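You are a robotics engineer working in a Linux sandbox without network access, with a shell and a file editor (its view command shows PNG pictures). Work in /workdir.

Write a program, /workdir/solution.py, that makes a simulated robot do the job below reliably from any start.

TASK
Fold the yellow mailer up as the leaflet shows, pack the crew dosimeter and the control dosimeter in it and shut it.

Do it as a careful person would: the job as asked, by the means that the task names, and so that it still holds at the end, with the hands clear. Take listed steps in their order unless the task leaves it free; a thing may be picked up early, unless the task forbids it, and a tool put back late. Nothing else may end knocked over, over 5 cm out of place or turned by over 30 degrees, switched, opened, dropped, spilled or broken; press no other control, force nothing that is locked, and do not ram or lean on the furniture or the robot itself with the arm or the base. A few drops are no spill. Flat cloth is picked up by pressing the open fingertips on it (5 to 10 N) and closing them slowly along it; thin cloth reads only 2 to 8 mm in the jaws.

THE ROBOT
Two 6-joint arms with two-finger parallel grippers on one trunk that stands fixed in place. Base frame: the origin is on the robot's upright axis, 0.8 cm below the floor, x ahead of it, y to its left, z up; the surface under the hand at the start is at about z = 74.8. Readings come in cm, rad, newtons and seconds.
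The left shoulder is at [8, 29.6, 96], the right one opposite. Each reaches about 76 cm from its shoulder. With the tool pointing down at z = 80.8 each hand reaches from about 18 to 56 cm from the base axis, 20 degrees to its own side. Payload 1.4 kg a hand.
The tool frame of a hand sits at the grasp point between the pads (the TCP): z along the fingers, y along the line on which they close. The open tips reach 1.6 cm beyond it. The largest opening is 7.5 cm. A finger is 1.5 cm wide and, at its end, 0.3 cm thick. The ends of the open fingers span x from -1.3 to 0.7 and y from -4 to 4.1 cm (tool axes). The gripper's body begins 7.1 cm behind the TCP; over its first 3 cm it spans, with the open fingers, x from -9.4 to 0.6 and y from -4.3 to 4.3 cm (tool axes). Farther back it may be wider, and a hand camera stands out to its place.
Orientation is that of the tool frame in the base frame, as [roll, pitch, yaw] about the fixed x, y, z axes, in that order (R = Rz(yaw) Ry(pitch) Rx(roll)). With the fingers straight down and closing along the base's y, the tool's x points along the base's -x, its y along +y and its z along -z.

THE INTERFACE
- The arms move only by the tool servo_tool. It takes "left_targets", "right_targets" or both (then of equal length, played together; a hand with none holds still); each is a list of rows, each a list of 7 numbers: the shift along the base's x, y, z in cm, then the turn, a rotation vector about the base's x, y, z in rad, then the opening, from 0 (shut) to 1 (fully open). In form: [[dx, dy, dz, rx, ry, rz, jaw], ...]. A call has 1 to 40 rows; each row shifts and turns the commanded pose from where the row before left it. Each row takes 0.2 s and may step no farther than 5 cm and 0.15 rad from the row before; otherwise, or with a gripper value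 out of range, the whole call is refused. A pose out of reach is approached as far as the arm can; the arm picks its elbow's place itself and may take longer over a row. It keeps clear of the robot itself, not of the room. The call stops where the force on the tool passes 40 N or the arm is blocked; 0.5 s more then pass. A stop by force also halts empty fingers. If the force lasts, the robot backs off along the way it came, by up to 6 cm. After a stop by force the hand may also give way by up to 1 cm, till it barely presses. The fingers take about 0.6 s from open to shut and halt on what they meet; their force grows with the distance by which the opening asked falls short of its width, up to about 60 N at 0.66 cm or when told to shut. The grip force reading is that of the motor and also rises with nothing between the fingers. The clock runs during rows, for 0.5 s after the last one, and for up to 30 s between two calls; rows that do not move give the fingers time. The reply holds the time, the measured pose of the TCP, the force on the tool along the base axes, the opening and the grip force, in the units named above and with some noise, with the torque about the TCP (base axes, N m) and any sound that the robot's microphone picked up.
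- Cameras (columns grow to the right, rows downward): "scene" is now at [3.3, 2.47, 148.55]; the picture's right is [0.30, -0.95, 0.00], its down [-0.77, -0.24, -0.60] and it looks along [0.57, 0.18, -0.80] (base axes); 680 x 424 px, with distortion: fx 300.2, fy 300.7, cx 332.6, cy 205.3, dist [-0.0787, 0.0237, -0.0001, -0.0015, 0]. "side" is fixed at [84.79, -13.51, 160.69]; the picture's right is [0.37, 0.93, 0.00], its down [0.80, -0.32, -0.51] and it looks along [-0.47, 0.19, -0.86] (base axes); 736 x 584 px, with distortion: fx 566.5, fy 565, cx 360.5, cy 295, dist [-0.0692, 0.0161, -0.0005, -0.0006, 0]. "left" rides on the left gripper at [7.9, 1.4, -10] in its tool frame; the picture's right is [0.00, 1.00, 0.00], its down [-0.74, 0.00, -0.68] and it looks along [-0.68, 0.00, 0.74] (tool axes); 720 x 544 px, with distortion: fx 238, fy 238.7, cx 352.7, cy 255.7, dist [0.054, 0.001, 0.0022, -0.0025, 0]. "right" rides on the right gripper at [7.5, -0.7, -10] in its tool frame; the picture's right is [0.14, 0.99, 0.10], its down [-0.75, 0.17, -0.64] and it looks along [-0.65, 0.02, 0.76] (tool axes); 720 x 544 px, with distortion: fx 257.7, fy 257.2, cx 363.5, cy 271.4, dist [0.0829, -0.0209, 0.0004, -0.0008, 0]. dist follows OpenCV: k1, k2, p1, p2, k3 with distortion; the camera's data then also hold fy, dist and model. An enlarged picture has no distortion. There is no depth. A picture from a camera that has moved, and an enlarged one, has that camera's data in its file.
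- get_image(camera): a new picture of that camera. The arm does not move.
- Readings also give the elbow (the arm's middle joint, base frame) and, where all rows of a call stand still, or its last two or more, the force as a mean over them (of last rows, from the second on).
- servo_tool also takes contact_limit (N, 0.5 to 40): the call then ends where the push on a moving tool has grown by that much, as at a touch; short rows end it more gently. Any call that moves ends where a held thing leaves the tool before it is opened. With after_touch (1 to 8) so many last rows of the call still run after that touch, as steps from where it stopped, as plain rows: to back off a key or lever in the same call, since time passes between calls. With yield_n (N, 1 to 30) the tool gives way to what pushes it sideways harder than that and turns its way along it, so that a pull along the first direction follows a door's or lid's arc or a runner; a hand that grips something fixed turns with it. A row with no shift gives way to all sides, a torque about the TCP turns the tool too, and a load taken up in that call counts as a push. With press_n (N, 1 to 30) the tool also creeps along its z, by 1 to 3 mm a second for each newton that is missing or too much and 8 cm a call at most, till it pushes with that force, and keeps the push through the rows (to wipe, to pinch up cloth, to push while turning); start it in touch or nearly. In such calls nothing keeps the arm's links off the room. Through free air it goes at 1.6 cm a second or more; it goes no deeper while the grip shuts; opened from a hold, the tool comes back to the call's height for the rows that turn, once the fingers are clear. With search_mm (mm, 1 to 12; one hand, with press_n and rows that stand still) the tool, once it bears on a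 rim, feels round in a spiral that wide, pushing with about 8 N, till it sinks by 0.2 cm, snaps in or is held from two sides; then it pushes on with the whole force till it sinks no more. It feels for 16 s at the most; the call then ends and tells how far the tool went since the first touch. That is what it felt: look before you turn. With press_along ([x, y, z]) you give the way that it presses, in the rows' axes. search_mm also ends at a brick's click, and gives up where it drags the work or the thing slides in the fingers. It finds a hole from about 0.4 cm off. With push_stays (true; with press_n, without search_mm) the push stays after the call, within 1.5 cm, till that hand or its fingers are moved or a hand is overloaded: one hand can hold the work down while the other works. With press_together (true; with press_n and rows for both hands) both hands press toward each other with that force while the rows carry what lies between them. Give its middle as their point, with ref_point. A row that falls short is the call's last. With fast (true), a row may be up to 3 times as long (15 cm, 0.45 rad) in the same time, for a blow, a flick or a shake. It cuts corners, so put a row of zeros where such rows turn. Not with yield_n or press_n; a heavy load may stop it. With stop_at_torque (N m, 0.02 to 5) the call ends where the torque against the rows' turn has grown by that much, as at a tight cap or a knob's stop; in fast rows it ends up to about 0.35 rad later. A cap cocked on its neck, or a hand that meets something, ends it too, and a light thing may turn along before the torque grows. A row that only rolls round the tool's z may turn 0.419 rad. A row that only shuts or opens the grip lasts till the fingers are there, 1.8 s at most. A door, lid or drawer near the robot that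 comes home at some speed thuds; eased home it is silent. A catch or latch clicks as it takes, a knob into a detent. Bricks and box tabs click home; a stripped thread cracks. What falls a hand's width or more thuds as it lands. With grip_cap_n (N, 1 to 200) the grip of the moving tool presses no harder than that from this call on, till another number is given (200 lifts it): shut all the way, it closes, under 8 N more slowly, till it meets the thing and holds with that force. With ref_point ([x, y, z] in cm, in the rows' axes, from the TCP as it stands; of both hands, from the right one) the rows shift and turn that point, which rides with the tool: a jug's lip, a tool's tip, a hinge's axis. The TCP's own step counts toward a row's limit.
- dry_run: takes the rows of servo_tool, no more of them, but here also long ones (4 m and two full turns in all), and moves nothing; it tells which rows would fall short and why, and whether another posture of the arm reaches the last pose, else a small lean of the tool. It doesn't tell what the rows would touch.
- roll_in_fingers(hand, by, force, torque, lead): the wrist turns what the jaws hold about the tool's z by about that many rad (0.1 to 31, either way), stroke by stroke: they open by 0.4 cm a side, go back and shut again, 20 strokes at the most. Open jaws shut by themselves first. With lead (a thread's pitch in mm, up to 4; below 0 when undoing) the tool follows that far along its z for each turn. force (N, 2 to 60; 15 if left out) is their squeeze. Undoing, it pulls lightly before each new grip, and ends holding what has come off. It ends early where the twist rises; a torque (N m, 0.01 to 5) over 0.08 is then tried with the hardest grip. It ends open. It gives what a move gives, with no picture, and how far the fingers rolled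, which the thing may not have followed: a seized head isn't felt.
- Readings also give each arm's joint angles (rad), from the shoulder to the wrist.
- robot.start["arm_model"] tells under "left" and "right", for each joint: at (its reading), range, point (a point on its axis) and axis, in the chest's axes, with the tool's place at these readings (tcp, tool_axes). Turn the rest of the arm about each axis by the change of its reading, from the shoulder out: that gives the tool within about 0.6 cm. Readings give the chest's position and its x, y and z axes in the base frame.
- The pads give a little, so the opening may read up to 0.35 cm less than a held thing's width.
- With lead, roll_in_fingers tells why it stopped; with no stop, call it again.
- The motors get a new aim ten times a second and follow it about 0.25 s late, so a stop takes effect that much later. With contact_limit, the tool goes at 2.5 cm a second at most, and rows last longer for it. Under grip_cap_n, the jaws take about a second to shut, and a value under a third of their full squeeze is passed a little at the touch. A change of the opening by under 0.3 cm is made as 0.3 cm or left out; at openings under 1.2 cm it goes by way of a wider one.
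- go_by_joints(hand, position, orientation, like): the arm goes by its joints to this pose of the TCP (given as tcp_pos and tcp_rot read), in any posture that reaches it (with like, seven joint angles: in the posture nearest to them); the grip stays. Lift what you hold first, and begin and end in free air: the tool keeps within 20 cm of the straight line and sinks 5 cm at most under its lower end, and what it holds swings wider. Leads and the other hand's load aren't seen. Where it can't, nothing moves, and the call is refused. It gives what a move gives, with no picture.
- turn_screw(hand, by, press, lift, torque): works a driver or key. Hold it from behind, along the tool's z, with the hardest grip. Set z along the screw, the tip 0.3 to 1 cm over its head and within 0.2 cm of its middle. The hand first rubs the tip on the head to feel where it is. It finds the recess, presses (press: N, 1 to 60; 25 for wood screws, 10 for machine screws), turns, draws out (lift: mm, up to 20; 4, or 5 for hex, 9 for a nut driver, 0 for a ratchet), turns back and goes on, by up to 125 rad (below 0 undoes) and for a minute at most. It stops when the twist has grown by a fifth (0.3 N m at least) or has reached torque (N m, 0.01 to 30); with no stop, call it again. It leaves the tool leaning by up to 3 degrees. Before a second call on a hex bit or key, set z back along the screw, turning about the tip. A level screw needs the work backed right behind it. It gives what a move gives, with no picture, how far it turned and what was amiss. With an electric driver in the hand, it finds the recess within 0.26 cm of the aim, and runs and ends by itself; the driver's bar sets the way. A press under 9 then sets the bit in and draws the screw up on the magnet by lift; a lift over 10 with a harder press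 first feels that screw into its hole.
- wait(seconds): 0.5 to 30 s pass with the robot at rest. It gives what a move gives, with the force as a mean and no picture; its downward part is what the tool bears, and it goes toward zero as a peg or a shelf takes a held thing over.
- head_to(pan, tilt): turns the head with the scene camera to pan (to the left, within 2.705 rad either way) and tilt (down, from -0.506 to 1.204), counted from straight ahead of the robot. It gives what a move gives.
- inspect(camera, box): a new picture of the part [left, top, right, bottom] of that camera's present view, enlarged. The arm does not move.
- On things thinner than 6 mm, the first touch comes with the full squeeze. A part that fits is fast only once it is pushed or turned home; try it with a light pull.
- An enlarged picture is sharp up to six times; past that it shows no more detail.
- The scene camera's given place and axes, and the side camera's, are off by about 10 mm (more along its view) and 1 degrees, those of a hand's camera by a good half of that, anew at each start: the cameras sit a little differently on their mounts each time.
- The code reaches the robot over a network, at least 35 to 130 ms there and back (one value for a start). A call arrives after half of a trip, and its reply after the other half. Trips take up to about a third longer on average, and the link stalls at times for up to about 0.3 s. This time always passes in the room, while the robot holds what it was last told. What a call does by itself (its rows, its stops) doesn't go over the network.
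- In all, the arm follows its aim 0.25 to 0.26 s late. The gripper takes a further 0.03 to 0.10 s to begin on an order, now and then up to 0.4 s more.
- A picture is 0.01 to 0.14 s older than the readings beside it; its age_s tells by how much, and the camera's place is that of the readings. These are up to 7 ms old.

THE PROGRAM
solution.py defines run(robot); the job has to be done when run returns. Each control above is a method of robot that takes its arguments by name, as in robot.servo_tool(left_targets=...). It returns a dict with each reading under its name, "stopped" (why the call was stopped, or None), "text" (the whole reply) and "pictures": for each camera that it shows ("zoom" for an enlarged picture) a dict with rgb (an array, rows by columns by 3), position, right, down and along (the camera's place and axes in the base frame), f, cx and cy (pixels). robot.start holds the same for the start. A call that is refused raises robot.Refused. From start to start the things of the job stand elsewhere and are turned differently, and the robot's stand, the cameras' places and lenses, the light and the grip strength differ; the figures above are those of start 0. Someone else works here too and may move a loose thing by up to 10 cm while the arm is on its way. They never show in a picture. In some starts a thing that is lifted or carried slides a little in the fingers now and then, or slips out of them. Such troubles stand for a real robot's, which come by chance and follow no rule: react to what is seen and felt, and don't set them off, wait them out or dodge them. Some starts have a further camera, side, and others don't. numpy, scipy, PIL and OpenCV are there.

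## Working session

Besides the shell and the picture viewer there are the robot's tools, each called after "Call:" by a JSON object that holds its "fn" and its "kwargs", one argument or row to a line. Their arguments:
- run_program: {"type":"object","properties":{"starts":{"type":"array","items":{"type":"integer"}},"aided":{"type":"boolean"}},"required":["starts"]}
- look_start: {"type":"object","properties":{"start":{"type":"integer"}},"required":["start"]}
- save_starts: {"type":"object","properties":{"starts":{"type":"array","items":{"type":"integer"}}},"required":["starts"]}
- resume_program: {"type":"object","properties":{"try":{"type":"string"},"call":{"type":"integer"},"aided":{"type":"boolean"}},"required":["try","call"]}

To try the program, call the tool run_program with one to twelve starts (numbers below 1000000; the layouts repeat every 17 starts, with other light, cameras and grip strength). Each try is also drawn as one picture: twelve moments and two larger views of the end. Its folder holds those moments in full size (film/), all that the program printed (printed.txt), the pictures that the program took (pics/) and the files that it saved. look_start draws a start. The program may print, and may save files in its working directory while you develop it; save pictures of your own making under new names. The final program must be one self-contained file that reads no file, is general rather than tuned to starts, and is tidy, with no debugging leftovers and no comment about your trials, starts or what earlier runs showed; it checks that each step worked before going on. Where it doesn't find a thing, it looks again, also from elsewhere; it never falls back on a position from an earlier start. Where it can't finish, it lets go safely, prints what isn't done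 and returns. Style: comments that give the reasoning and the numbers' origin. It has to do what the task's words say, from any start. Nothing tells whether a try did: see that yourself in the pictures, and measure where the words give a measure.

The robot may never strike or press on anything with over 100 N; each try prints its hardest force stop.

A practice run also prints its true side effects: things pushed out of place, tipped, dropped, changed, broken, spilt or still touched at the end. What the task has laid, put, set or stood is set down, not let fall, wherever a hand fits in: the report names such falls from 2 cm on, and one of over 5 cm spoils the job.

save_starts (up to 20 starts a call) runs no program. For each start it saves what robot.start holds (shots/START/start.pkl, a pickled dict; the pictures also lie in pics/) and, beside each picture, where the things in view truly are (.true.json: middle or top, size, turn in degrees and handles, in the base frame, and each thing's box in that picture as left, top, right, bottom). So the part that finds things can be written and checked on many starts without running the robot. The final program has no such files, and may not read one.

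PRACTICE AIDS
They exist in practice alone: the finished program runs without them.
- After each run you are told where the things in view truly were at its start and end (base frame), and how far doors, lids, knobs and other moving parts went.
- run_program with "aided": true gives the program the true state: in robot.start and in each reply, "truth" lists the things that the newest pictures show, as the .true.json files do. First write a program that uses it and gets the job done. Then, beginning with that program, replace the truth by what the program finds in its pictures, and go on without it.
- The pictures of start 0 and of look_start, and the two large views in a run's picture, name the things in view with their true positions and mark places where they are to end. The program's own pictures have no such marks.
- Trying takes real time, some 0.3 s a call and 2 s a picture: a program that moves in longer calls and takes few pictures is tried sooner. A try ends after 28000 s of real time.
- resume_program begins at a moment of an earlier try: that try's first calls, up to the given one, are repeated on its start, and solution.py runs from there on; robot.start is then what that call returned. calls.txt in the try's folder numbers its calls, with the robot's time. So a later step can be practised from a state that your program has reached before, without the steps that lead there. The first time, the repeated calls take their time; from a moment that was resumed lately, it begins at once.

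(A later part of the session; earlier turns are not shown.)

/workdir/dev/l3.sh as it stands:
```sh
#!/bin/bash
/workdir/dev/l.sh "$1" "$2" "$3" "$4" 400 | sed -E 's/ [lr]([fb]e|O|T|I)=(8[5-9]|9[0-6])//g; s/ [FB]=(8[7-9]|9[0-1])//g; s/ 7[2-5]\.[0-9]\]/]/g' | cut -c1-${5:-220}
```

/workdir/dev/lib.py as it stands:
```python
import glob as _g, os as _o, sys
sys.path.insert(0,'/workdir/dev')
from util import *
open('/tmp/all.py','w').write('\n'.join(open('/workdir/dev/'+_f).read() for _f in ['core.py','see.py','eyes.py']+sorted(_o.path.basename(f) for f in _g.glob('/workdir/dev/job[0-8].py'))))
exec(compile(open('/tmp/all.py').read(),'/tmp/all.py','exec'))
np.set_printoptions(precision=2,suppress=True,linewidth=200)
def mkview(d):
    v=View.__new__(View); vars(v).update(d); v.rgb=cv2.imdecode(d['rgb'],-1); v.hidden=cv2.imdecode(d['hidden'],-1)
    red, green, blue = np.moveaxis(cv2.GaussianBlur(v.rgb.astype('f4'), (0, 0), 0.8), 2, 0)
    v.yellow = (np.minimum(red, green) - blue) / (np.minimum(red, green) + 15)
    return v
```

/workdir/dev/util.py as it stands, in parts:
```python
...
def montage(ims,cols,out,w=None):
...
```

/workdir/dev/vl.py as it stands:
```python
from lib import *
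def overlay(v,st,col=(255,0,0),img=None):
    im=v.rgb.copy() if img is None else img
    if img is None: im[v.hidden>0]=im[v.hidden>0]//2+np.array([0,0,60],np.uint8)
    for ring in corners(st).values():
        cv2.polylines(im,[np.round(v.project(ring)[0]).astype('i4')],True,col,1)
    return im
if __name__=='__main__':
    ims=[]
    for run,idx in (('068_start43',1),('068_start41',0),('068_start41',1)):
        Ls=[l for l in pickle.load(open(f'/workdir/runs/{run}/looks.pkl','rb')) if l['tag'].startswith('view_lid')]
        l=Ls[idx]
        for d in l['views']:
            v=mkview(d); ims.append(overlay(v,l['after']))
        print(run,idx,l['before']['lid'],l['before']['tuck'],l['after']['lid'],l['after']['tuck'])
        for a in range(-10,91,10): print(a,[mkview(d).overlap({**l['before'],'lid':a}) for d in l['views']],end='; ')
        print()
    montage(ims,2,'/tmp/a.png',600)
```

Call:
{"fn": "run_program", "kwargs": {
  "starts": [52,53,54,56,57,58,59,65],
  "aided": true
}}

```text
start 52: the program ran to its end; ended at 721 s after 358 calls; force stops 0; side effects: none; picture: runs/081_start52/film.png
truly, at the start (base frame, cm): yellow mailer middle [34.0, 6.8, 74.6], turned 158.0 degrees; crew dosimeter middle [48.6, 28.5, 75.5], turned -20.0 degrees; yellow mailer inside top [33.8, 6.4, 74.7], turned 158.0 degrees; control dosimeter middle [38.6, -32.6, 75.5], turned -73.0 degrees; yellow mailer front wall middle [37.1, 14.8, 74.6], turned to 0.0 degrees (shut 90.0, open 0.0); yellow mailer right front ear middle [27.6, 18.5, 74.6], turned to -0.0 degrees (shut 90.0, open 0.0); yellow mailer right outer wall middle [24.1, 10.7, 74.6], turned to -0.0 degrees (shut 90.0, open 0.0); yellow mailer left front ear middle [46.6, 10.9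, 74.6], turned to -0.0 degrees (shut 90.0, open 0.0); yellow mailer right wall top middle [21.3, 11.8, 74.6], turned to -0.0 degrees (shut 90.0, open 0.0); yellow mailer lid middle [27.6, -9.3, 74.6], turned to -0.0 degrees (shut 90.0, open 0.0); yellow mailer right inner wall middle [18.6, 12.9, 74.6], turned to -0.0 degrees (shut 90.0, open 0.0); yellow mailer back wall middle [30.7, -1.3, 74.6], turned to -0.0 degrees (shut 90.0, open 0.0); yellow mailer right lid wing middle [19.0, -6.2, 74.6], turned to 0.0 degrees (shut 90.0, open 0.0); yellow mailer tuck flap middle [24.5, -17.0, 74.6], turned to -0.0 degrees (shut 90.0, open 0.0); yellow mailer right back ear middle [21.3, 2.6, 74.6], turned to 0.0 degrees (shut 90.0, open 0.0); yellow mailer left lid wing middle [36.0, -12.9, 74.6], turned to 0.0 degrees (shut 90.0, open 0.0)
truly, at the end (base frame, cm): yellow mailer middle [36.2, 2.0, 74.6], turned -90.0 degrees; crew dosimeter middle [35.7, 4.9, 75.7], turned -1.0 degrees; yellow mailer inside top [36.7, 2.0, 74.7], turned -90.0 degrees; control dosimeter middle [35.1, -1.1, 75.7], turned 0.0 degrees; yellow mailer left wall top middle [36.2, 9.7, 80.2], turned to 88.1 degrees (shut 90.0, open 0.0); yellow mailer left front ear middle [32.9, 9.6, 77.3], turned to 89.5 degrees (shut 90.0, open 0.0); yellow mailer left outer wall middle [36.2, 9.9, 77.4], turned to 89.5 degrees (shut 90.0, open 0.0); yellow mailer left inner wall middle [36.2, 9.4, 77.5], turned to 91.7 degrees (shut 90.0, open 0.0); yellow mailer left lid wing middle [36.1, 8.9, 77.9], turned to 93.4 degrees (shut 90.0, open 0.0); yellow mailer left back ear middle [39.5, 9.7, 77.2], turned to 89.5 degrees (shut 90.0, open 0.0)
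truly, parts that move: yellow mailer front wall turns from 90 (shut) to 0 (open) degrees: 0 at the start, 0 to 121.1 on the way, 89.4 at the end; yellow mailer right front ear turns from 90 (shut) to 0 (open) degrees: -0 at the start, -0 to 170.2 on the way, 89.5 at the end; yellow mailer right outer wall turns from 90 (shut) to 0 (open) degrees: -0 at the start, -0 to 90.5 on the way, 89.5 at the end; yellow mailer left front ear turns from 90 (shut) to 0 (open) degrees: -0 at the start, -0 to 160.2 on the way, 89.5 at the end; yellow mailer right wall top turns from 90 (shut) to 0 (open) degrees: -0 at the start, -0.5 to 103.2 on the way, 87.8 at the end; yellow mailer lid turns from 90 (shut) to 0 (open) degrees: -0 at the start, -39.1 to 91.3 on the way, 91.3 at the end; yellow mailer right inner wall turns from 90 (shut) to 0 (open) degrees: -0 at the start, -0.1 to 110.9 on the way, 92.2 at the end; yellow mailer back wall turns from 90 (shut) to 0 (open) degrees: -0 at the start, -0 to 145.3 on the way, 90.8 at the end
DONE [36.2 2.0 74.6] -90/0 lfe=90 lbe=90 lO=90 lT=88 lI=92 lW=93 []

start 53: the program ran to its end; ended at 546 s after 252 calls; force stops 0; side effects: none; picture: runs/081_start53/film.png
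truly, at the start (base frame, cm): yellow mailer middle [41.5, 1.8, 74.5], turned -86.0 degrees; crew dosimeter middle [55.3, 28.2, 75.4], turned -135.0 degrees; yellow mailer inside top [42.0, 1.9, 74.6], turned -86.0 degrees; control dosimeter middle [35.5, -31.3, 75.4], turned 84.0 degrees; yellow mailer right front ear middle [33.3, -9.5, 74.5], turned to -0.0 degrees (shut 90.0, open 0.0); yellow mailer right wall top middle [42.4, -11.8, 74.5], turned to 0.0 degrees (shut 90.0, open 0.0); yellow mailer right outer wall middle [42.2, -9.0, 74.5], turned to 0.0 degrees (shut 90.0, open 0.0); yellow mailer right inner wall middle [42.6, -14.6, 74.5], turned to 0.0 degrees (shut 90.0, open 0.0); yellow mailer front wall middle [32.5, 1.3, 74.5], turned to 0.0 degrees (shut 90.0, open 0.0); yellow mailer right back ear middle [51.1, -8.4, 74.5], turned to 0.0 degrees (shut 90.0, open 0.0); yellow mailer back wall middle [50.6, 2.4, 74.5], turned to -0.0 degrees (shut 90.0, open 0.0); yellow mailer left front ear middle [32.0, 12.0, 74.5], turned to -0.0 degrees (shut 90.0, open 0.0); yellow mailer left outer wall middle [40.9, 12.6, 74.5], turned to 0.0 degrees (shut 90.0, open 0.0); yellow mailer left wall top middle [40.7, 15.5, 74.5], turned to 0.0 degrees (shut 90.0, open 0.0); yellow mailer right lid wing middle [60.4, -6.3, 74.5], turned to 0.0 degrees (shut 90.0, open 0.0); yellow mailer left back ear middle [49.7, 13.2, 74.5], turned to 0.0 degrees (shut 90.0, open 0.0)
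truly, at the end (base frame, cm): yellow mailer middle [40.3, 0.0, 74.5], turned -89.0 degrees; crew dosimeter middle [58.8, 28.3, 75.4], turned -134.0 degrees; yellow mailer inside top [40.8, 0.0, 74.6], turned -89.0 degrees; control dosimeter middle [33.9, -39.3, 75.4], turned 67.0 degrees; yellow mailer right inner wall middle [40.5, -16.0, 76.4], turned to -0.7 degrees (shut 90.0, open 0.0); yellow mailer right wall top middle [40.5, -13.6, 75.0], turned to 28.5 degrees (shut 90.0, open 0.0); yellow mailer left lid wing middle [47.1, 9.4, 86.3], turned to 0.3 degrees (shut 90.0, open 0.0); yellow mailer left wall top middle [40.2, 8.0, 79.7], turned to 88.1 degrees (shut 90.0, open 0.0); yellow mailer right outer wall middle [40.5, -10.8, 74.7], turned to 3.6 degrees (shut 90.0, open 0.0); yellow mailer right lid wing middle [47.3, -9.2, 86.3], turned to 0.1 degrees (shut 90.0, open 0.0); yellow mailer left front ear middle [36.5, 7.9, 77.0], turned to 89.6 degrees (shut 90.0, open 0.0); yellow mailer right front ear middle [36.7, -8.5, 77.0], turned to 81.7 degrees (shut 90.0, open 0.0); yellow mailer left outer wall middle [40.2, 8.2, 77.2], turned to 89.5 degrees (shut 90.0, open 0.0); yellow mailer left inner wall middle [40.2, 7.7, 77.2], turned to 91.2 degrees (shut 90.0, open 0.0); yellow mailer left back ear middle [43.9, 8.0, 77.1], turned to 89.5 degrees (shut 90.0, open 0.0); yellow mailer right back ear middle [44.1, -8.0, 77.1], turned to 88.7 degrees (shut 90.0, open 0.0)
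truly, parts that move: yellow mailer right front ear turns from 90 (shut) to 0 (open) degrees: -0 at the start, -0 to 165.3 on the way, 81.7 at the end; yellow mailer right wall top turns from 90 (shut) to 0 (open) degrees: 0 at the start, 0 to 32.5 on the way, 28.5 at the end; yellow mailer right outer wall turns from 90 (shut) to 0 (open) degrees: 0 at the start, 0 to 11.1 on the way, 3.6 at the end; yellow mailer right inner wall turns from 90 (shut) to 0 (open) degrees: 0 at the start, -1.3 to 11.1 on the way, -0.7 at the end; yellow mailer front wall turns from 90 (shut) to 0 (open) degrees: 0 at the start, 0 to 120.4 on the way, 89.5 at the end; yellow mailer right back ear turns from 90 (shut) to 0 (open) degrees: 0 at the start, -9.7 to 149.1 on the way, 88.7 at the end; yellow mailer back wall turns from 90 (shut) to 0 (open) degrees: -0 at the start, -0 to 145.2 on the way, 88 at the end; yellow mailer left front ear turns from 90 (shut) to 0 (open) degrees: -0 at the start, -0 to 164.4 on the way, 89.6 at the end
FAILED [40.3 0.0 74.5] -89/0 lfe=90 lbe=90 lO=90 lT=88 lI=91 rfe=82 rbe=89 rO=4 rT=28 ['raise_side1: the right side flap does not stay up', 'raise_side1: the right side flap does not stay up', 'raise_side1: the right side flap does not stay up']

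start 54: the program ran to its end; ended at 376 s after 213 calls; force stops 1, the hardest at 40 N; side effects: none; picture: runs/081_start54/film.png
truly, at the start (base frame, cm): yellow mailer middle [50.0, 9.0, 74.8], turned 88.0 degrees; crew dosimeter middle [52.1, 33.3, 75.6], turned -22.0 degrees; yellow mailer inside top [49.6, 9.0, 74.9], turned 88.0 degrees; control dosimeter middle [45.7, -19.1, 75.6], turned 24.0 degrees; yellow mailer right lid wing middle [33.9, 19.7, 74.8], turned to 0.0 degrees (shut 90.0, open 0.0); yellow mailer right back ear middle [42.4, 20.7, 74.8], turned to 0.0 degrees (shut 90.0, open 0.0); yellow mailer right inner wall middle [50.6, 25.9, 74.8], turned to 0.0 degrees (shut 90.0, open 0.0); yellow mailer right wall top middle [50.5, 23.3, 74.8], turned to 0.0 degrees (shut 90.0, open 0.0); yellow mailer right outer wall middle [50.4, 20.6, 74.8], turned to -0.0 degrees (shut 90.0, open 0.0); yellow mailer tuck flap middle [26.0, 9.9, 74.8], turned to -0.0 degrees (shut 90.0, open 0.0)
truly, at the end (base frame, cm): yellow mailer middle [36.9, -4.8, 74.8], turned 13.0 degrees; crew dosimeter middle [56.2, 36.8, 75.6], turned -18.0 degrees; yellow mailer inside top [36.8, -4.4, 74.9], turned 13.0 degrees; control dosimeter middle [57.3, -22.7, 75.6], turned 17.0 degrees; yellow mailer left front ear middle [27.3, -14.0, 76.8], turned to 0.1 degrees (shut 90.0, open 0.0); yellow mailer front wall middle [38.4, -11.6, 76.9], turned to 60.3 degrees (shut 90.0, open 0.0); yellow mailer left outer wall middle [25.6, -7.3, 74.8], turned to -0.0 degrees (shut 90.0, open 0.0); yellow mailer left wall top middle [23.0, -7.9, 74.8], turned to 0.2 degrees (shut 90.0, open 0.0); yellow mailer left inner wall middle [20.4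, -8.5, 74.8], turned to -0.0 degrees (shut 90.0, open 0.0); yellow mailer right front ear middle [49.5, -9.0, 76.8], turned to 0.2 degrees (shut 90.0, open 0.0); yellow mailer left lid wing middle [25.9, -1.7, 85.5], turned to 0.0 degrees (shut 90.0, open 0.0); yellow mailer tuck flap middle [36.0, -0.4, 93.0], turned to 2.5 degrees (shut 90.0, open 0.0); yellow mailer lid middle [35.7, 0.5, 85.3], turned to 9.7 degrees (shut 90.0, open 0.0); yellow mailer right lid wing middle [45.6, 2.7, 85.5], turned to 0.1 degrees (shut 90.0, open 0.0); yellow mailer left back ear middle [24.5, -1.5, 77.1], turned to -0.9 degrees (shut 90.0, open 0.0); yellow mailer back wall middle [35.6, 1.0, 77.3], turned to 86.6 degrees (shut 90.0, open 0.0)
truly, parts that move: yellow mailer right lid wing turns from 90 (shut) to 0 (open) degrees: 0 at the start, 0 to 0.1 on the way, 0.1 at the end; yellow mailer right back ear turns from 90 (shut) to 0 (open) degrees: 0 at the start, -10.5 to 0.2 on the way, -0.9 at the end; yellow mailer right inner wall turns from 90 (shut) to 0 (open) degrees: 0 at the start, 0 to 0 on the way, -0 at the end; yellow mailer right wall top turns from 90 (shut) to 0 (open) degrees: 0 at the start, 0 to 0.1 on the way, 0.1 at the end; yellow mailer right outer wall turns from 90 (shut) to 0 (open) degrees: -0 at the start, -0 to 0.6 on the way, 0.1 at the end; yellow mailer tuck flap turns from 90 (shut) to 0 (open) degrees: -0 at the start, -18.8 to 15.6 on the way, 2.5 at the end; yellow mailer lid turns from 90 (shut) to 0 (open) degrees: -0 at the start, -0 to 30.4 on the way, 9.7 at the end; yellow mailer back wall turns from 90 (shut) to 0 (open) degrees: -0 at the start, -0.1 to 145.4 on the way, 86.6 at the end
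FAILED [36.9 -4.8 74.8] 13/0 F=60 B=87 lid=10 tuck=2 ['slide: the blank does not slide into place', 'fold_walls: a move fell short (out of reach)', 'fold_walls: a move fell short (stopped in row 13 (right hand): the force on the tool passed its limit at 40 N (the readings are from after the stop); the commanded pose is now the measured one)', 'fold_walls: the mailer does not look as it should']

start 56: the program ran to its end; ended at 799 s after 402 calls; force stops 0; side effects: none; picture: runs/081_start56/film.png
truly, at the start (base frame, cm): yellow mailer middle [35.9, 5.3, 74.4], turned -90.0 degrees; crew dosimeter middle [42.8, -28.7, 75.2], turned 54.0 degrees; yellow mailer inside top [36.3, 5.3, 74.5], turned -90.0 degrees; control dosimeter middle [41.0, 36.2, 75.2], turned -145.0 degrees; yellow mailer left wall top middle [35.8, 19.2, 74.4], turned to 0.0 degrees (shut 90.0, open 0.0); yellow mailer left outer wall middle [35.9, 16.4, 74.4], turned to -0.0 degrees (shut 90.0, open 0.0); yellow mailer right inner wall middle [36.0, -11.5, 74.4], turned to 0.0 degrees (shut 90.0, open 0.0); yellow mailer right wall top middle [36.0, -8.7, 74.4], turned to 0.0 degrees (shut 90.0, open 0.0); yellow mailer left inner wall middle [35.8, 22.0, 74.4], turned to 0.0 degrees (shut 90.0, open 0.0); yellow mailer right outer wall middle [36.0, -5.8, 74.4], turned to -0.0 degrees (shut 90.0, open 0.0); yellow mailer right front ear middle [28.0, -5.4, 74.4], turned to -0.0 degrees (shut 90.0, open 0.0); yellow mailer left front ear middle [27.9, 15.9, 74.4], turned to -0.0 degrees (shut 90.0, open 0.0); yellow mailer left back ear middle [43.8, 15.9, 74.4], turned to 0.0 degrees (shut 90.0, open 0.0); yellow mailer right back ear middle [43.9, -5.4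, 74.4], turned to 0.0 degrees (shut 90.0, open 0.0); yellow mailer front wall middle [27.9, 5.2, 74.4], turned to 0.0 degrees (shut 90.0, open 0.0); yellow mailer back wall middle [44.0, 5.3, 74.4], turned to -0.0 degrees (shut 90.0, open 0.0)
truly, at the end (base frame, cm): yellow mailer middle [37.5, 0.2, 74.4], turned -92.0 degrees; crew dosimeter middle [36.9, -2.8, 75.4], turned -5.0 degrees; yellow mailer inside top [37.9, 0.2, 74.5], turned -92.0 degrees; control dosimeter middle [37.3, 3.2, 75.4], turned 176.0 degrees; yellow mailer right wall top middle [37.2, -8.1, 79.6], turned to 87.0 degrees (shut 90.0, open 0.0); yellow mailer right front ear middle [34.1, -8.0, 76.8], turned to 89.5 degrees (shut 90.0, open 0.0); yellow mailer right outer wall middle [37.2, -8.3, 77.0], turned to 89.5 degrees (shut 90.0, open 0.0); yellow mailer left wall top middle [37.8, 8.4, 79.6], turned to 87.7 degrees (shut 90.0, open 0.0)
truly, parts that move: yellow mailer left wall top turns from 90 (shut) to 0 (open) degrees: 0 at the start, -1.1 to 102.9 on the way, 87.7 at the end; yellow mailer left outer wall turns from 90 (shut) to 0 (open) degrees: -0 at the start, -0 to 90.5 on the way, 89.5 at the end; yellow mailer right inner wall turns from 90 (shut) to 0 (open) degrees: 0 at the start, 0 to 120 on the way, 93 at the end; yellow mailer right wall top turns from 90 (shut) to 0 (open) degrees: 0 at the start, 0 to 97.9 on the way, 87 at the end; yellow mailer left inner wall turns from 90 (shut) to 0 (open) degrees: 0 at the start, -1 to 123 on the way, 91.8 at the end; yellow mailer right outer wall turns from 90 (shut) to 0 (open) degrees: -0 at the start, -0 to 90.5 on the way, 89.5 at the end; yellow mailer right front ear turns from 90 (shut) to 0 (open) degrees: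 -0 at the start, -0 to 163.8 on the way, 89.5 at the end; yellow mailer left front ear turns from 90 (shut) to 0 (open) degrees: -0 at the start, -0 to 162.1 on the way, 89.5 at the end
DONE [37.5 0.2 74.4] -92/0 lT=88 rfe=90 rO=90 rT=87 ['roll_side-1: a move fell short (out of reach)']

start 57: the program ran to its end; ended at 740 s after 371 calls; force stops 0; side effects: none; picture: runs/081_start57/film.png
truly, at the start (base frame, cm): yellow mailer middle [38.7, -3.1, 73.4], turned -80.0 degrees; crew dosimeter middle [51.8, 21.9, 74.2], turned 178.0 degrees; yellow mailer inside top [39.2, -3.1, 73.5], turned -80.0 degrees; control dosimeter middle [52.6, -33.0, 74.2], turned 44.0 degrees; yellow mailer right inner wall middle [41.6, -19.2, 73.4], turned to 0.0 degrees (shut 90.0, open 0.0); yellow mailer right front ear middle [32.0, -15.4, 73.4], turned to -0.0 degrees (shut 90.0, open 0.0); yellow mailer left inner wall middle [35.8, 13.0, 73.4], turned to 0.0 degrees (shut 90.0, open 0.0); yellow mailer right wall top middle [41.1, -16.6, 73.4], turned to 0.0 degrees (shut 90.0, open 0.0); yellow mailer left wall top middle [36.3, 10.3, 73.4], turned to 0.0 degrees (shut 90.0, open 0.0); yellow mailer right outer wall middle [40.7, -13.8, 73.4], turned to 0.0 degrees (shut 90.0, open 0.0)
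truly, at the end (base frame, cm): yellow mailer middle [39.0, -0.3, 73.4], turned -90.0 degrees; crew dosimeter middle [38.5, 2.5, 74.4], turned 179.0 degrees; yellow mailer inside top [39.5, -0.3, 73.5], turned -90.0 degrees; control dosimeter middle [38.3, -3.4, 74.4], turned -2.0 degrees
truly, parts that move: yellow mailer right inner wall turns from 90 (shut) to 0 (open) degrees: 0 at the start, 0 to 108.2 on the way, 92.7 at the end; yellow mailer right front ear turns from 90 (shut) to 0 (open) degrees: -0 at the start, -0 to 167.7 on the way, 89.6 at the end; yellow mailer left inner wall turns from 90 (shut) to 0 (open) degrees: 0 at the start, 0 to 107.2 on the way, 92.7 at the end; yellow mailer right wall top turns from 90 (shut) to 0 (open) degrees: 0 at the start, 0 to 99.8 on the way, 87.1 at the end; yellow mailer left wall top turns from 90 (shut) to 0 (open) degrees: 0 at the start, 0 to 101 on the way, 87.1 at the end; yellow mailer right outer wall turns from 90 (shut) to 0 (open) degrees: 0 at the start, 0 to 90.6 on the way, 89.5 at the end; yellow mailer left outer wall turns from 90 (shut) to 0 (open) degrees: 0 at the start, 0 to 90.6 on the way, 89.5 at the end; yellow mailer left front ear turns from 90 (shut) to 0 (open) degrees: -0 at the start, -0 to 162.7 on the way, 89.6 at the end
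DONE [39.0 -0.3 73.4] -90/0  []

start 58: the program ran to its end; ended at 741 s after 375 calls; force stops 0; side effects: none; picture: runs/081_start58/film.png
truly, at the start (base frame, cm): yellow mailer middle [40.1, -6.8, 74.1], turned -136.0 degrees; crew dosimeter middle [52.9, 24.5, 74.9], turned -6.0 degrees; yellow mailer inside top [40.4, -7.1, 74.2], turned -136.0 degrees; control dosimeter middle [25.9, -36.6, 74.9], turned -35.0 degrees; yellow mailer right back ear middle [37.7, -20.8, 74.1], turned to 0.0 degrees (shut 90.0, open 0.0); yellow mailer right wall top middle [29.9, -16.6, 74.1], turned to 0.0 degrees (shut 90.0, open 0.0); yellow mailer right inner wall middle [28.0, -18.4, 74.1], turned to 0.0 degrees (shut 90.0, open 0.0); yellow mailer right outer wall middle [31.8, -14.7, 74.1], turned to 0.0 degrees (shut 90.0, open 0.0); yellow mailer right lid wing middle [44.8, -26.1, 74.1], turned to 0.0 degrees (shut 90.0, open 0.0); yellow mailer right front ear middle [26.0, -8.7, 74.1], turned to -0.0 degrees (shut 90.0, open 0.0); yellow mailer back wall middle [46.0, -12.9, 74.1], turned to -0.0 degrees (shut 90.0, open 0.0); yellow mailer lid middle [51.8, -19.0, 74.1], turned to 0.0 degrees (shut 90.0, open 0.0); yellow mailer front wall middle [34.2, -0.7, 74.1], turned to 0.0 degrees (shut 90.0, open 0.0); yellow mailer tuck flap middle [57.5, -24.8, 74.1], turned to -0.0 degrees (shut 90.0, open 0.0); yellow mailer left back ear middle [54.1, -4.9, 74.1], turned to 0.0 degrees (shut 90.0, open 0.0); yellow mailer left outer wall middle [48.3, 1.1, 74.1], turned to 0.0 degrees (shut 90.0, open 0.0)
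truly, at the end (base frame, cm): yellow mailer middle [37.8, -0.8, 74.1], turned -90.0 degrees; crew dosimeter middle [37.7, 2.3, 75.1], turned -1.0 degrees; yellow mailer inside top [38.2, -0.8, 74.2], turned -90.0 degrees; control dosimeter middle [37.2, -4.1, 75.1], turned 0.0 degrees; yellow mailer left wall top middle [37.8, 8.1, 79.0], turned to 88.6 degrees (shut 90.0, open 0.0); yellow mailer left front ear middle [34.3, 8.0, 76.4], turned to 89.5 degrees (shut 90.0, open 0.0); yellow mailer left outer wall middle [37.8, 8.3, 76.6], turned to 89.5 degrees (shut 90.0, open 0.0); yellow mailer right front ear middle [34.3, -9.5, 76.4], turned to 89.5 degrees (shut 90.0, open 0.0); yellow mailer right wall top middle [37.7, -9.6, 79.0], turned to 86.7 degrees (shut 90.0, open 0.0)
truly, parts that move: yellow mailer right back ear turns from 90 (shut) to 0 (open) degrees: 0 at the start, -10.1 to 147.9 on the way, 89.6 at the end; yellow mailer right wall top turns from 90 (shut) to 0 (open) degrees: 0 at the start, -0.7 to 98.4 on the way, 86.7 at the end; yellow mailer right inner wall turns from 90 (shut) to 0 (open) degrees: 0 at the start, -0.1 to 115 on the way, 92.4 at the end; yellow mailer right outer wall turns from 90 (shut) to 0 (open) degrees: 0 at the start, 0 to 90.5 on the way, 89.4 at the end; yellow mailer right lid wing turns from 90 (shut) to 0 (open) degrees: 0 at the start, 0 to 150.9 on the way, 89.5 at the end; yellow mailer right front ear turns from 90 (shut) to 0 (open) degrees: -0 at the start, -0 to 168.9 on the way, 89.5 at the end; yellow mailer back wall turns from 90 (shut) to 0 (open) degrees: -0 at the start, -0 to 145.3 on the way, 91.4 at the end; yellow mailer lid turns from 90 (shut) to 0 (open) degrees: 0 at the start, -36.6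 to 90.5 on the way, 90.5 at the end
DONE [37.8 -0.8 74.1] -90/0 lfe=90 lO=90 lT=89 rfe=90 rT=87 []

start 59: the program ran to its end; ended at 755 s after 380 calls; force stops 0; side effects: none; picture: runs/081_start59/film.png
truly, at the start (base frame, cm): yellow mailer middle [42.3, 14.4, 74.8], turned -100.0 degrees; crew dosimeter middle [57.0, 46.3, 75.5], turned 93.0 degrees; yellow mailer inside top [42.7, 14.3, 74.9], turned -100.0 degrees; control dosimeter middle [71.0, -13.6, 75.5], turned -82.0 degrees; yellow mailer left front ear middle [35.5, 26.8, 74.8], turned to -0.0 degrees (shut 90.0, open 0.0); yellow mailer left inner wall middle [45.3, 31.7, 74.8], turned to 0.0 degrees (shut 90.0, open 0.0); yellow mailer left wall top middle [44.8, 28.7, 74.8], turned to 0.0 degrees (shut 90.0, open 0.0); yellow mailer left outer wall middle [44.3, 25.6, 74.8], turned to 0.0 degrees (shut 90.0, open 0.0); yellow mailer front wall middle [33.5, 15.9, 74.8], turned to 0.0 degrees (shut 90.0, open 0.0); yellow mailer right inner wall middle [39.2, -2.9, 74.8], turned to 0.0 degrees (shut 90.0, open 0.0)
truly, at the end (base frame, cm): yellow mailer middle [42.0, -0.3, 74.8], turned -88.0 degrees; crew dosimeter middle [41.4, 2.6, 75.7], turned 2.0 degrees; yellow mailer inside top [42.4, -0.3, 74.9], turned -88.0 degrees; control dosimeter middle [42.2, -3.2, 75.7], turned -177.0 degrees
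truly, parts that move: yellow mailer left front ear turns from 90 (shut) to 0 (open) degrees: -0 at the start, -0 to 163.4 on the way, 89.5 at the end; yellow mailer left inner wall turns from 90 (shut) to 0 (open) degrees: 0 at the start, 0 to 109.3 on the way, 92.5 at the end; yellow mailer left wall top turns from 90 (shut) to 0 (open) degrees: 0 at the start, 0 to 103.2 on the way, 86.7 at the end; yellow mailer left outer wall turns from 90 (shut) to 0 (open) degrees: 0 at the start, -2.1 to 90.4 on the way, 89.5 at the end; yellow mailer front wall turns from 90 (shut) to 0 (open) degrees: 0 at the start, 0 to 106.6 on the way, 89.4 at the end; yellow mailer right inner wall turns from 90 (shut) to 0 (open) degrees: 0 at the start, 0 to 106.7 on the way, 92.3 at the end; yellow mailer left back ear turns from 90 (shut) to 0 (open) degrees: 0 at the start, -10.1 to 157.6 on the way, 89.5 at the end; yellow mailer right outer wall turns from 90 (shut) to 0 (open) degrees: 0 at the start, 0 to 90.5 on the way, 89.5 at the end
DONE [42.0 -0.3 74.8] -88/0  []

start 65: the program ran to its end; ended at 817 s after 420 calls; force stops 0; side effects: cm box left dust is still touched; cm box hangs over the edge; picture: runs/081_start65/film.png
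truly, at the start (base frame, cm): yellow mailer middle [43.7, -9.5, 73.9], turned -57.0 degrees; crew dosimeter middle [67.0, -20.6, 74.6], turned -28.0 degrees; yellow mailer inside top [44.1, -9.3, 74.0], turned -57.0 degrees; control dosimeter middle [37.9, 23.4, 74.6], turned -160.0 degrees; yellow mailer front wall middle [36.5, -14.3, 73.9], turned to 0.0 degrees (shut 90.0, open 0.0); yellow mailer right front ear middle [42.7, -23.6, 73.9], turned to -0.0 degrees (shut 90.0, open 0.0); yellow mailer left front ear middle [30.4, -4.8, 73.9], turned to -0.0 degrees (shut 90.0, open 0.0); yellow mailer right outer wall middle [50.2, -19.3, 73.9], turned to -0.0 degrees (shut 90.0, open 0.0); yellow mailer right wall top middle [51.8, -21.8, 73.9], turned to 0.0 degrees (shut 90.0, open 0.0); yellow mailer left outer wall middle [37.3, 0.3, 73.9], turned to -0.0 degrees (shut 90.0, open 0.0); yellow mailer right inner wall middle [53.5, -24.3, 73.9], turned to 0.0 degrees (shut 90.0, open 0.0); yellow mailer back wall middle [51.1, -4.7, 73.9], turned to -0.0 degrees (shut 90.0, open 0.0); yellow mailer left wall top middle [35.7, 2.8, 73.9], turned to 0.0 degrees (shut 90.0, open 0.0); yellow mailer right back ear middle [57.1, -14.2, 73.9], turned to 0.0 degrees (shut 90.0, open 0.0); yellow mailer left inner wall middle [34.0, 5.3, 73.9], turned to 0.0 degrees (shut 90.0, open 0.0); yellow mailer left back ear middle [44.8, 4.6, 73.9], turned to 0.0 degrees (shut 90.0, open 0.0)
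truly, at the end (base frame, cm): yellow mailer middle [29.0, -26.0, 73.9], turned 148.0 degrees; crew dosimeter middle [29.3, -24.7, 74.8], turned -123.0 degrees; yellow mailer inside top [28.8, -26.4, 74.0], turned 148.0 degrees; control dosimeter middle [33.8, -27.5, 74.8], turned 58.0 degrees; yellow mailer left lid wing middle [33.5, -33.8, 85.7], turned to 92.2 degrees (shut 90.0, open 0.0); yellow mailer tuck flap middle [26.7, -29.6, 91.8], turned to 78.7 degrees (shut 90.0, open 0.0); yellow mailer lid middle [25.7, -31.4, 85.3], turned to -3.1 degrees (shut 90.0, open 0.0); yellow mailer left wall top middle [36.4, -30.6, 79.5], turned to 88.3 degrees (shut 90.0, open 0.0); yellow mailer left back ear middle [34.6, -33.4, 76.5], turned to 89.5 degrees (shut 90.0, open 0.0); yellow mailer left inner wall middle [36.2, -30.5, 76.7], turned to 92.0 degrees (shut 90.0, open 0.0); yellow mailer left outer wall middle [36.6, -30.7, 76.7], turned to 89.6 degrees (shut 90.0, open 0.0); yellow mailer back wall middle [25.9, -31.1, 76.7], turned to 89.8 degrees (shut 90.0, open 0.0); yellow mailer left front ear middle [38.1, -27.7, 76.5], turned to 89.5 degrees (shut 90.0, open 0.0); yellow mailer right lid wing middle [19.4, -25.2, 85.7], turned to 75.6 degrees (shut 90.0, open 0.0); yellow mailer front wall middle [32.1, -21.0, 76.6], turned to 89.8 degrees (shut 90.0, open 0.0); yellow mailer right wall top middle [21.6, -21.5, 79.4], turned to 95.7 degrees (shut 90.0, open 0.0)
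truly, parts that move: yellow mailer front wall turns from 90 (shut) to 0 (open) degrees: 0 at the start, 0 to 119.8 on the way, 89.8 at the end; yellow mailer right front ear turns from 90 (shut) to 0 (open) degrees: -0 at the start, -0 to 162.2 on the way, 89.5 at the end; yellow mailer left front ear turns from 90 (shut) to 0 (open) degrees: -0 at the start, -0 to 160.4 on the way, 89.5 at the end; yellow mailer right outer wall turns from 90 (shut) to 0 (open) degrees: -0 at the start, -0 to 90.4 on the way, 89.6 at the end; yellow mailer right wall top turns from 90 (shut) to 0 (open) degrees: 0 at the start, 0 to 102.4 on the way, 95.7 at the end; yellow mailer left outer wall turns from 90 (shut) to 0 (open) degrees: -0 at the start, -2.1 to 90.5 on the way, 89.6 at the end; yellow mailer right inner wall turns from 90 (shut) to 0 (open) degrees: 0 at the start, 0 to 111.5 on the way, 83.5 at the end; yellow mailer back wall turns from 90 (shut) to 0 (open) degrees: -0 at the start, -0.1 to 145.2 on the way, 89.8 at the end
FAILED [29.0 -26.0 73.9] 148/0 F=90 B=90 lid=-3 tuck=79 lfe=90 lbe=90 lO=90 lT=88 lI=92 lW=92 rT=96 rW=76 ['shut_lid1: the mailer does not look as it should', 'shut_lid1: the mailer does not look as it should', 'shut_lid1: the mailer does not look as it should']
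```

```bash
cd /workdir/dev; echo "#53"; sed -n '/== raise_side-1/,/== roll_side-1/p;/== raise_side1/,$p' ../runs/081_start53/log.txt | sed -E 's/ [lr]([fb]e)=(8[5-9]|9[0-6])//g; s/ [FB]=(8[7-9]|9[0-1])//g; s/ lO=90 lT=8. lI=9.//g; s/ (lid|tuck)=-?[0-9]+//g' | cut -c1-170 | head -30; echo "#56"; grep -B3 -A1 "OOR" ../runs/081_start56/log.txt | sed -E 's/ [lr]([fb]e)=(8[5-9]|9[0-6])//g' | cut -c1-240
```

```text
#53
== raise_side-1
368 raise_side:5 r e[-0.7 -0.5 -1.0] F[0 -0 -1] g0.17 l e[0.2 0.1 0.1] F[-1 -0 2] :: [39.7 -0.6 76.3] -92/15 F=77 B=79 rfe=79
369 raise_side:6 l e[0.5 0.6 -0.5] F[1 2 1] :: [39.9 -1.2 76.2] -93/13 F=79 B=79 lO=2 rfe=79
371 raise_side:7 r e[-0.2 -0.7 -0.1] F[-3 -4 7] g0.17 l e[0.4 0.5 -0.4] F[0 2 1] :: [40.0 -1.1 74.5] -93/0 B=79 lO=12 lT=9 lI=8 rfe=79
377 raise_side:9 l e[-0.1 0.2 -0.4] F[2 1 0] :: [40.0 -1.1 74.5] -93/0 lO=81 lT=6 lI=5 rfe=79
383 raise_side:11 l e[-0.1 -0.3 -0.4] F[-0 -0 -0] :: [40.0 -1.1 74.5] -93/0 B=79 lO=43 rfe=79
   LOOK raise_side:12 [293 301] [38.9 -0.9 74.7] -93/0 B=79 lO=41 lT=7   TRUE [40.0 -1.1 74.5] -93/0 B=79 lO=43 rfe=79
   cpu 0.2 box [38.9 -0.9 74.7] -93/0 B=79 lO=41 lT=7
== roll_side-1
== raise_side1
435 withdraw:6 r e[-0.0 -0.1 -0.2] F[1 0 -0] :: [40.1 -0.9 74.5] -93/0 rfe=79
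   LOOK take_front:5 [417 419] [38.8 -0.7 74.7] -92/0 F=82 lO=90 lT=90 lI=90   TRUE [40.1 -0.9 74.5] -93/0 rfe=79
440 take_front:7 l e[0.1 -0.0 0.0] F[-1 0 1] g5.0 :: [40.1 -0.9 74.5] -93/0 rfe=79
443 pinch:1 l e[-0.2 -0.1 -0.1] F[1 -0 0] g0.17 :: [39.5 -0.8 74.6] -92/1 rfe=79
445 take_front:12 l e[-0.3 -0.4 -0.1] F[0 -1 4] g0.17 :: [39.7 -0.7 74.6] -90/0 rfe=79
   LOOK take_front:13 [266 277] [38.5 -0.4 74.7] -90/0 lO=90 lT=90 lI=90   TRUE [39.7 -0.7 74.6] -90/0 rfe=79
447 raise_side:5 l e[-1.1 0.5 -1.3] F[-0 -0 -1] g0.17 r e[0.2 -0.1 0.2] F[0 0 2] :: [39.6 0.5 77.3] -89/3 rfe=79
449 raise_side:6 r e[0.1 -0.3 -0.2] F[2 -2 -0] :: [39.6 0.7 77.1] -89/3 rfe=79 rO=2
451 raise_side:7 l e[-0.1 0.2 -0.1] F[0 3 7] g0.17 r e[0.6 -0.4 -0.2] F[1 -1 0] :: [40.1 0.3 74.5] -89/0 rfe=79 rO=11 rT=12 rI=11
457 raise_side:9 r e[-0.1 0.0 -0.1] F[-0 -0 -1] :: [40.2 0.2 74.6] -89/0 rfe=80 rO=3 rT=28
462 raise_side:11 r e[0.0 0.2 -0.1] F[-2 1 -0] :: [40.2 0.2 74.6] -89/0 rfe=80 rO=3
   LOOK raise_side:12 [263 273] [39.0 0.4 74.7] -89/0 lO=90 lT=90 lI=90 rO=5 rT=22   TRUE [40.2 0.2 74.6] -89/0 rfe=80 rO=3
RETRY the right side flap does not stay up
466 withdraw:6 r e[0.0 -0.1 0.2] F[0 1 1] :: [40.2 0.2 74.6] -89/0 rfe=80 rO=3
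472 withdraw:6 l e[-0.2 -0.2 -0.1] F[-1 -0 0] :: [40.2 0.1 74.5] -89/0 rfe=80 rO=3 rT=28
   LOOK take_front:5 [415 417] [38.9 0.3 74.7] -89/0 F=82 lO=90 lT=90 lI=90 rO=5 rT=22   TRUE [40.2 0.1 74.5] -89/0 rfe=80 rO=3 rT=28
477 take_front:7 l e[0.0 0.0 0.1] F[-1 1 -1] g5.0 :: [40.2 0.1 74.5] -89/0 rfe=80 rO=3
481 pinch:1 l e[-0.1 0.0 0.0] F[-0 -1 -0] g0.17 :: [39.8 0.1 74.5] -88/0 rfe=80 rO=3
482 take_front:12 l e[-0.1 0.1 -0.1] F[-0 1 0] g0.17 :: [40.1 -0.2 74.5] -89/0 rfe=80 rO=3
   LOOK take_front:13 [265 273] [38.9 0.0 74.7] -89/0 lO=90 lT=90 lI=90 rO=5 rT=22   TRUE [40.1 -0.2 74.5] -89/0 rfe=80 rO=3
#56
422 seat_tabs:18 l e[-0.0 -0.3 0.3] F[-1 1 10] g0.7 :: [40.1 0.0 74.6] -91/2 F=90 B=86 lO=90 lT=64 lI=116
424 seat_tabs:18 l e[-0.0 -0.4 0.3] F[-1 2 6] g0.89 :: [40.1 0.0 74.4] -91/0 F=90 B=86 lO=90 lT=73 lI=107
425 seat_tabs:18 l e[0.0 -0.4 0.3] F[-1 1 12] g1.13 :: [40.1 0.0 74.4] -91/0 F=90 B=86 lO=90 lT=85 lI=95
425 seat_tabs:18 l e[0.0 -0.3 0.3] F[0 1 11] g1.13 left hand OOR: row 1 (row 1: the arm would meet the other arm; short by 0.7 cm and 0.017 rad) :: [40.1 0.0 74.4] -91/0 F=90 B=86 lO=90 lT=85 lI=95
RETRY a move fell short (out of reach)
```

```bash
cd /workdir/dev; echo "#54"; sed -n '/== slide/,$p' ../runs/081_start54/log.txt | grep -v "slide:1[25] \|bear" | cut -c1-190 | head -64
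```

```text
#54
== slide
   LOOK slide:7 [349 350] [49.8 8.7 74.7] 88/0    TRUE [50.0 9.0 74.8] 88/0 
99 slide:14 l e[-0.3 0.2 0.1] F[-3 1 4] r e[0.1 -0.2 0.1] F[3 2 6] :: [48.0 5.6 74.8] 75/0 
   LOOK slide:16 [346 347] [47.7 5.3 74.7] 75/0    TRUE [48.0 5.6 74.8] 75/0 
111 slide:14 l e[-0.4 0.2 0.2] F[1 3 8] r e[0.5 -0.3 -0.2] F[3 -1 8] :: [46.0 3.4 74.8] 67/0 
   LOOK slide:16 [347 353] [45.7 3.1 74.7] 67/0    TRUE [45.9 3.4 74.8] 67/0 
123 slide:14 l e[-0.5 -0.5 0.2] F[1 2 3] r e[0.5 0.2 -0.1] F[4 0 8] :: [41.9 -1.7 74.8] 51/0 
   LOOK slide:16 [327 357] [41.7 -2.1 74.7] 51/0    TRUE [41.9 -1.8 74.8] 51/0 
135 slide:14 l e[-1.4 0.1 0.1] F[-3 1 4] r e[0.5 -0.2 -0.0] F[4 1 6] :: [40.8 -4.8 74.8] 32/0 
   LOOK slide:16 [318 356] [40.5 -5.1 74.7] 31/0    TRUE [40.8 -4.8 74.8] 31/0 
146 slide:14 l e[-1.5 -0.2 0.1] F[-4 1 5] r e[0.7 -0.2 -0.0] F[2 1 4] :: [40.5 -4.8 74.8] 24/0 
   LOOK slide:16 [317 358] [40.1 -5.0 74.7] 24/0    TRUE [40.4 -4.8 74.8] 24/0 
156 slide:14 l e[-0.2 -0.2 0.2] F[-2 -0 5] r e[0.5 -0.2 -0.1] F[4 -1 4] :: [37.4 -4.9 74.8] 10/0 
   LOOK slide:16 [302 361] [37.0 -5.1 74.7] 10/0    TRUE [37.4 -4.9 74.8] 10/0 
166 slide:14 l e[-1.0 0.2 0.1] F[-4 -0 8] r e[0.8 -0.1 -0.0] F[5 0 4] :: [37.2 -4.8 74.8] 9/0 
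   LOOK slide:16 [290 358] [36.9 -5.0 74.7] 9/0    TRUE [37.2 -4.8 74.8] 9/0 
176 slide:14 l e[-1.0 0.1 0.1] F[-3 1 6] r e[0.6 -0.2 -0.1] F[4 -1 4] :: [36.9 -4.7 74.8] 8/0 
   LOOK slide:16 [277 360] [36.6 -4.9 74.7] 8/0    TRUE [36.8 -4.7 74.8] 8/0 
185 slide:14 l e[-0.8 0.0 0.1] F[-2 0 6] r e[0.5 -0.3 -0.1] F[2 0 3] :: [36.6 -4.5 74.8] 6/0 
   LOOK slide:16 [290 360] [36.3 -4.7 74.7] 6/0    TRUE [36.6 -4.5 74.8] 6/0 
RETRY the blank does not slide into place
191 withdraw:6 l e[-0.3 -0.2 0.1] F[1 0 0] :: [36.6 -4.5 74.8] 6/0 
195 withdraw:6 r e[-0.4 -0.1 -0.1] F[0 -1 1] :: [36.6 -4.5 74.8] 6/0 
   LOOK slide:7 [300 361] [36.3 -4.8 74.7] 6/0    TRUE [36.6 -4.5 74.8] 6/0 
202 slide:14 l e[-0.5 0.3 0.1] F[-3 0 5] r e[0.4 -0.3 -0.1] F[2 -0 2] :: [36.5 -4.4 74.8] 6/0 
   LOOK slide:16 [300 362] [36.1 -4.7 74.7] 6/0    TRUE [36.5 -4.4 74.8] 6/0 
   cpu 2.9 box [36.1 -4.7 74.7] 6/0 
== fold_walls
   LOOK look_at_walls:3 [291 357] [36.3 -4.7 74.7] 6/0 F=-7 tuck=-6   TRUE [36.5 -4.4 74.8] 6/0 
211 pin:2 r e[0.2 -0.1 0.1] F[0 -0 1] :: [36.5 -4.4 74.8] 6/0 
216 start_lid:14 l e[0.1 -0.0 0.3] F[0 0 0] :: [36.5 -4.4 74.8] 6/0 
219 start_lid:15 l e[0.1 0.6 0.1] F[-1 7 3] :: [36.5 -4.4 74.8] 6/0 
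221 start_lid:17 l e[-0.0 0.3 0.3] F[-2 4 2] :: [36.5 -4.4 74.8] 6/0 B=7 lid=17 tuck=6
224 start_lid:18 l e[-0.0 -0.2 -0.1] F[0 0 -0] :: [36.5 -4.4 74.8] 6/0 
   LOOK start_lid:19 [222 268] [36.2 -4.7 74.7] 5/0 F=-7 tuck=-10   TRUE [36.5 -4.4 74.8] 6/0 
226 start_lid:14 l e[-0.0 -0.2 0.4] F[-1 0 0] :: [36.5 -4.4 74.8] 6/0 
229 start_lid:15 l e[0.1 0.7 0.1] F[1 5 3] :: [36.5 -4.4 74.8] 6/0 
231 start_lid:17 l e[-0.1 0.3 0.3] F[-0 4 1] :: [36.5 -4.5 74.8] 6/0 B=5 lid=20 tuck=6
234 start_lid:18 l e[0.0 -0.2 -0.0] F[1 -1 -0] :: [36.5 -4.4 74.8] 6/0 lid=2
   LOOK start_lid:19 [225 271] [36.1 -4.7 74.7] 5/0 F=-7 lid=3 tuck=-12   TRUE [36.5 -4.4 74.8] 6/0 lid=2
236 start_lid:14 l e[-0.1 -0.2 0.2] F[0 -0 1] :: [36.5 -4.4 74.8] 6/0 lid=2
239 start_lid:15 l e[-0.0 0.7 0.1] F[0 8 4] :: [36.5 -4.5 74.8] 6/0 lid=2
241 start_lid:17 l e[-0.0 0.2 0.3] F[-1 3 2] :: [36.5 -4.5 74.8] 6/0 B=4 lid=23 tuck=6
244 start_lid:18 l e[0.0 -0.1 -0.0] F[-0 -1 0] :: [36.5 -4.5 74.8] 6/0 lid=4
   LOOK start_lid:19 [229 276] [36.1 -4.7 74.7] 5/0 F=-7 lid=5 tuck=-14   TRUE [36.5 -4.5 74.8] 6/0 lid=4
246 start_lid:14 l e[-0.1 -0.0 0.1] F[0 -0 0] :: [36.5 -4.5 74.8] 6/0 lid=4
249 start_lid:15 l e[-0.0 1.0 0.1] F[-1 8 4] :: [36.5 -4.5 74.8] 6/0 lid=4
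251 start_lid:17 l e[-0.1 0.4 -0.1] F[-2 4 2] left hand OOR: row 9 (row 9: the arm would meet the other arm; short by 0.5 cm and 0.035 rad) :: [36.5 -4.5 74.8] 6/0 B=2 lid=25 tuck=6
RETRY a move fell short (out of reach)
255 withdraw:6 l e[0.0 0.2 -0.3] F[-3 -1 0] :: [36.5 -4.5 74.8] 6/0 lid=5
261 withdraw:6 r e[0.1 -0.1 -0.2] F[0 -0 -0] :: [37.3 -5.7 74.8] 11/0 lid=5
   LOOK look_at_walls:3 [291 357] [36.8 -5.9 74.7] 11/0 F=41 B=3 lid=2 tuck=-18   TRUE [37.3 -5.7 74.8] 11/0 lid=5
266 take_wall:3 r e[0.6 -1.4 0.3] F[4 -1 0] g5.02 stops so far: 1, the hardest at 40 N stopped in row 13 (right hand): the force on the tool passed its limit at 40 N (the readings are from a
RETRY a move fell short (stopped in row 13 (right hand): the force on the tool passed its limit at 40 N (the readings are from after the stop); the commanded pose is now the measured one)
269 withdraw:6 l e[-0.1 0.2 0.1] F[-0 -1 0] stops so far: 1, the hardest at 40 N :: [37.3 -5.7 74.8] 11/0 
273 withdraw:6 r e[0.1 -0.0 -0.2] F[1 -0 -0] stops so far: 1, the hardest at 40 N :: [37.3 -5.7 74.8] 11/0 lid=5
   LOOK look_at_walls:3 [317 358] [37.0 -5.9 74.7] 10/0 F=-6 lid=4 tuck=-17   TRUE [37.3 -5.7 74.8] 11/0 lid=5
278 pin:2 r e[0.3 -0.1 0.3] F[1 1 1] stops so far: 1, the hardest at 40 N :: [37.3 -5.7 74.8] 11/0 lid=5
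283 start_lid:14 l e[-0.0 -0.2 0.2] F[-0 0 1] stops so far: 1, the hardest at 40 N :: [37.3 -5.7 74.8] 11/0 lid=5
286 start_lid:15 l e[-0.2 0.8 0.1] F[-3 8 3] stops so far: 1, the hardest at 40 N :: [37.3 -5.7 74.8] 11/0 lid=5
288 start_lid:17 l e[-0.1 0.1 0.2] F[-0 3 1] stops so far: 1, the hardest at 40 N :: [37.3 -5.7 74.8] 11/0 lid=30 tuck=6
291 start_lid:18 l e[0.1 -0.1 -0.3] F[-1 0 -0] stops so far: 1, the hardest at 40 N :: [37.3 -5.7 74.8] 11/0 lid=6
   LOOK start_lid:19 [223 271] [36.9 -6.0 74.7] 10/0 F=-6 lid=5 tuck=-17   TRUE [37.3 -5.7 74.8] 11/0 lid=6
292 start_lid:21 r e[-0.2 -0.0 -0.5] F[2 1 -1] stops so far: 1, the hardest at 40 N :: [37.3 -5.7 74.8] 11/0 lid=6
```

```bash
cd /workdir/dev; cat > q.py <<'E'
from vl import *
Ls=pickle.load(open('/workdir/runs/081_start54/looks.pkl','rb'))
print([(i,l['tag']) for i,l in enumerate(Ls)])
C=pickle.load(open('/workdir/runs/081_start54/check.pkl','rb')); print(C['slide'][1]['job']['box'],C['slide'][1]['job']['lane'])
ims=[]
for i in 1,5,13,17:
    v=mkview(Ls[i]['views'][0]); ims.append(overlay(v,Ls[i]['after']))
v=mkview(Ls[13]['views'][0]); ims.append(v.rgb); ims.append(np.dstack([np.clip(v.yellow*300,0,255).astype(np.uint8)]*3))
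montage(ims,3,'/tmp/a.png',560)
E
python3 q.py
```

```text
[(0, 'make_room:2'), (1, 'slide:7'), (2, 'slide:16'), (3, 'slide:16'), (4, 'slide:16'), (5, 'slide:16'), (6, 'slide:16'), (7, 'slide:16'), (8, 'slide:16'), (9, 'slide:16'), (10, 'slide:16'), (11, 'slide:7'), (12, 'slide:16'), (13, 'look_at_walls:3'), (14, 'start_lid:19'), (15, 'start_lid:19'), (16, 'start_lid:19'), (17, 'look_at_walls:3'), (18, 'look_at_walls:3'), (19, 'start_lid:19'), (20, 'raise_back:28'), (21, 'fold_walls:31')]
{'x': np.float64(49.77566810660287), 'y': np.float64(8.690565345158372), 'z': np.float64(74.66544633942787), 'yaw': np.float64(87.96455264795283), 'L': np.float64(17.944073054045422), 'W': np.float64(11.54281262840506), 'H': np.float64(4.894287869097558)} (35, -4, 0)
```

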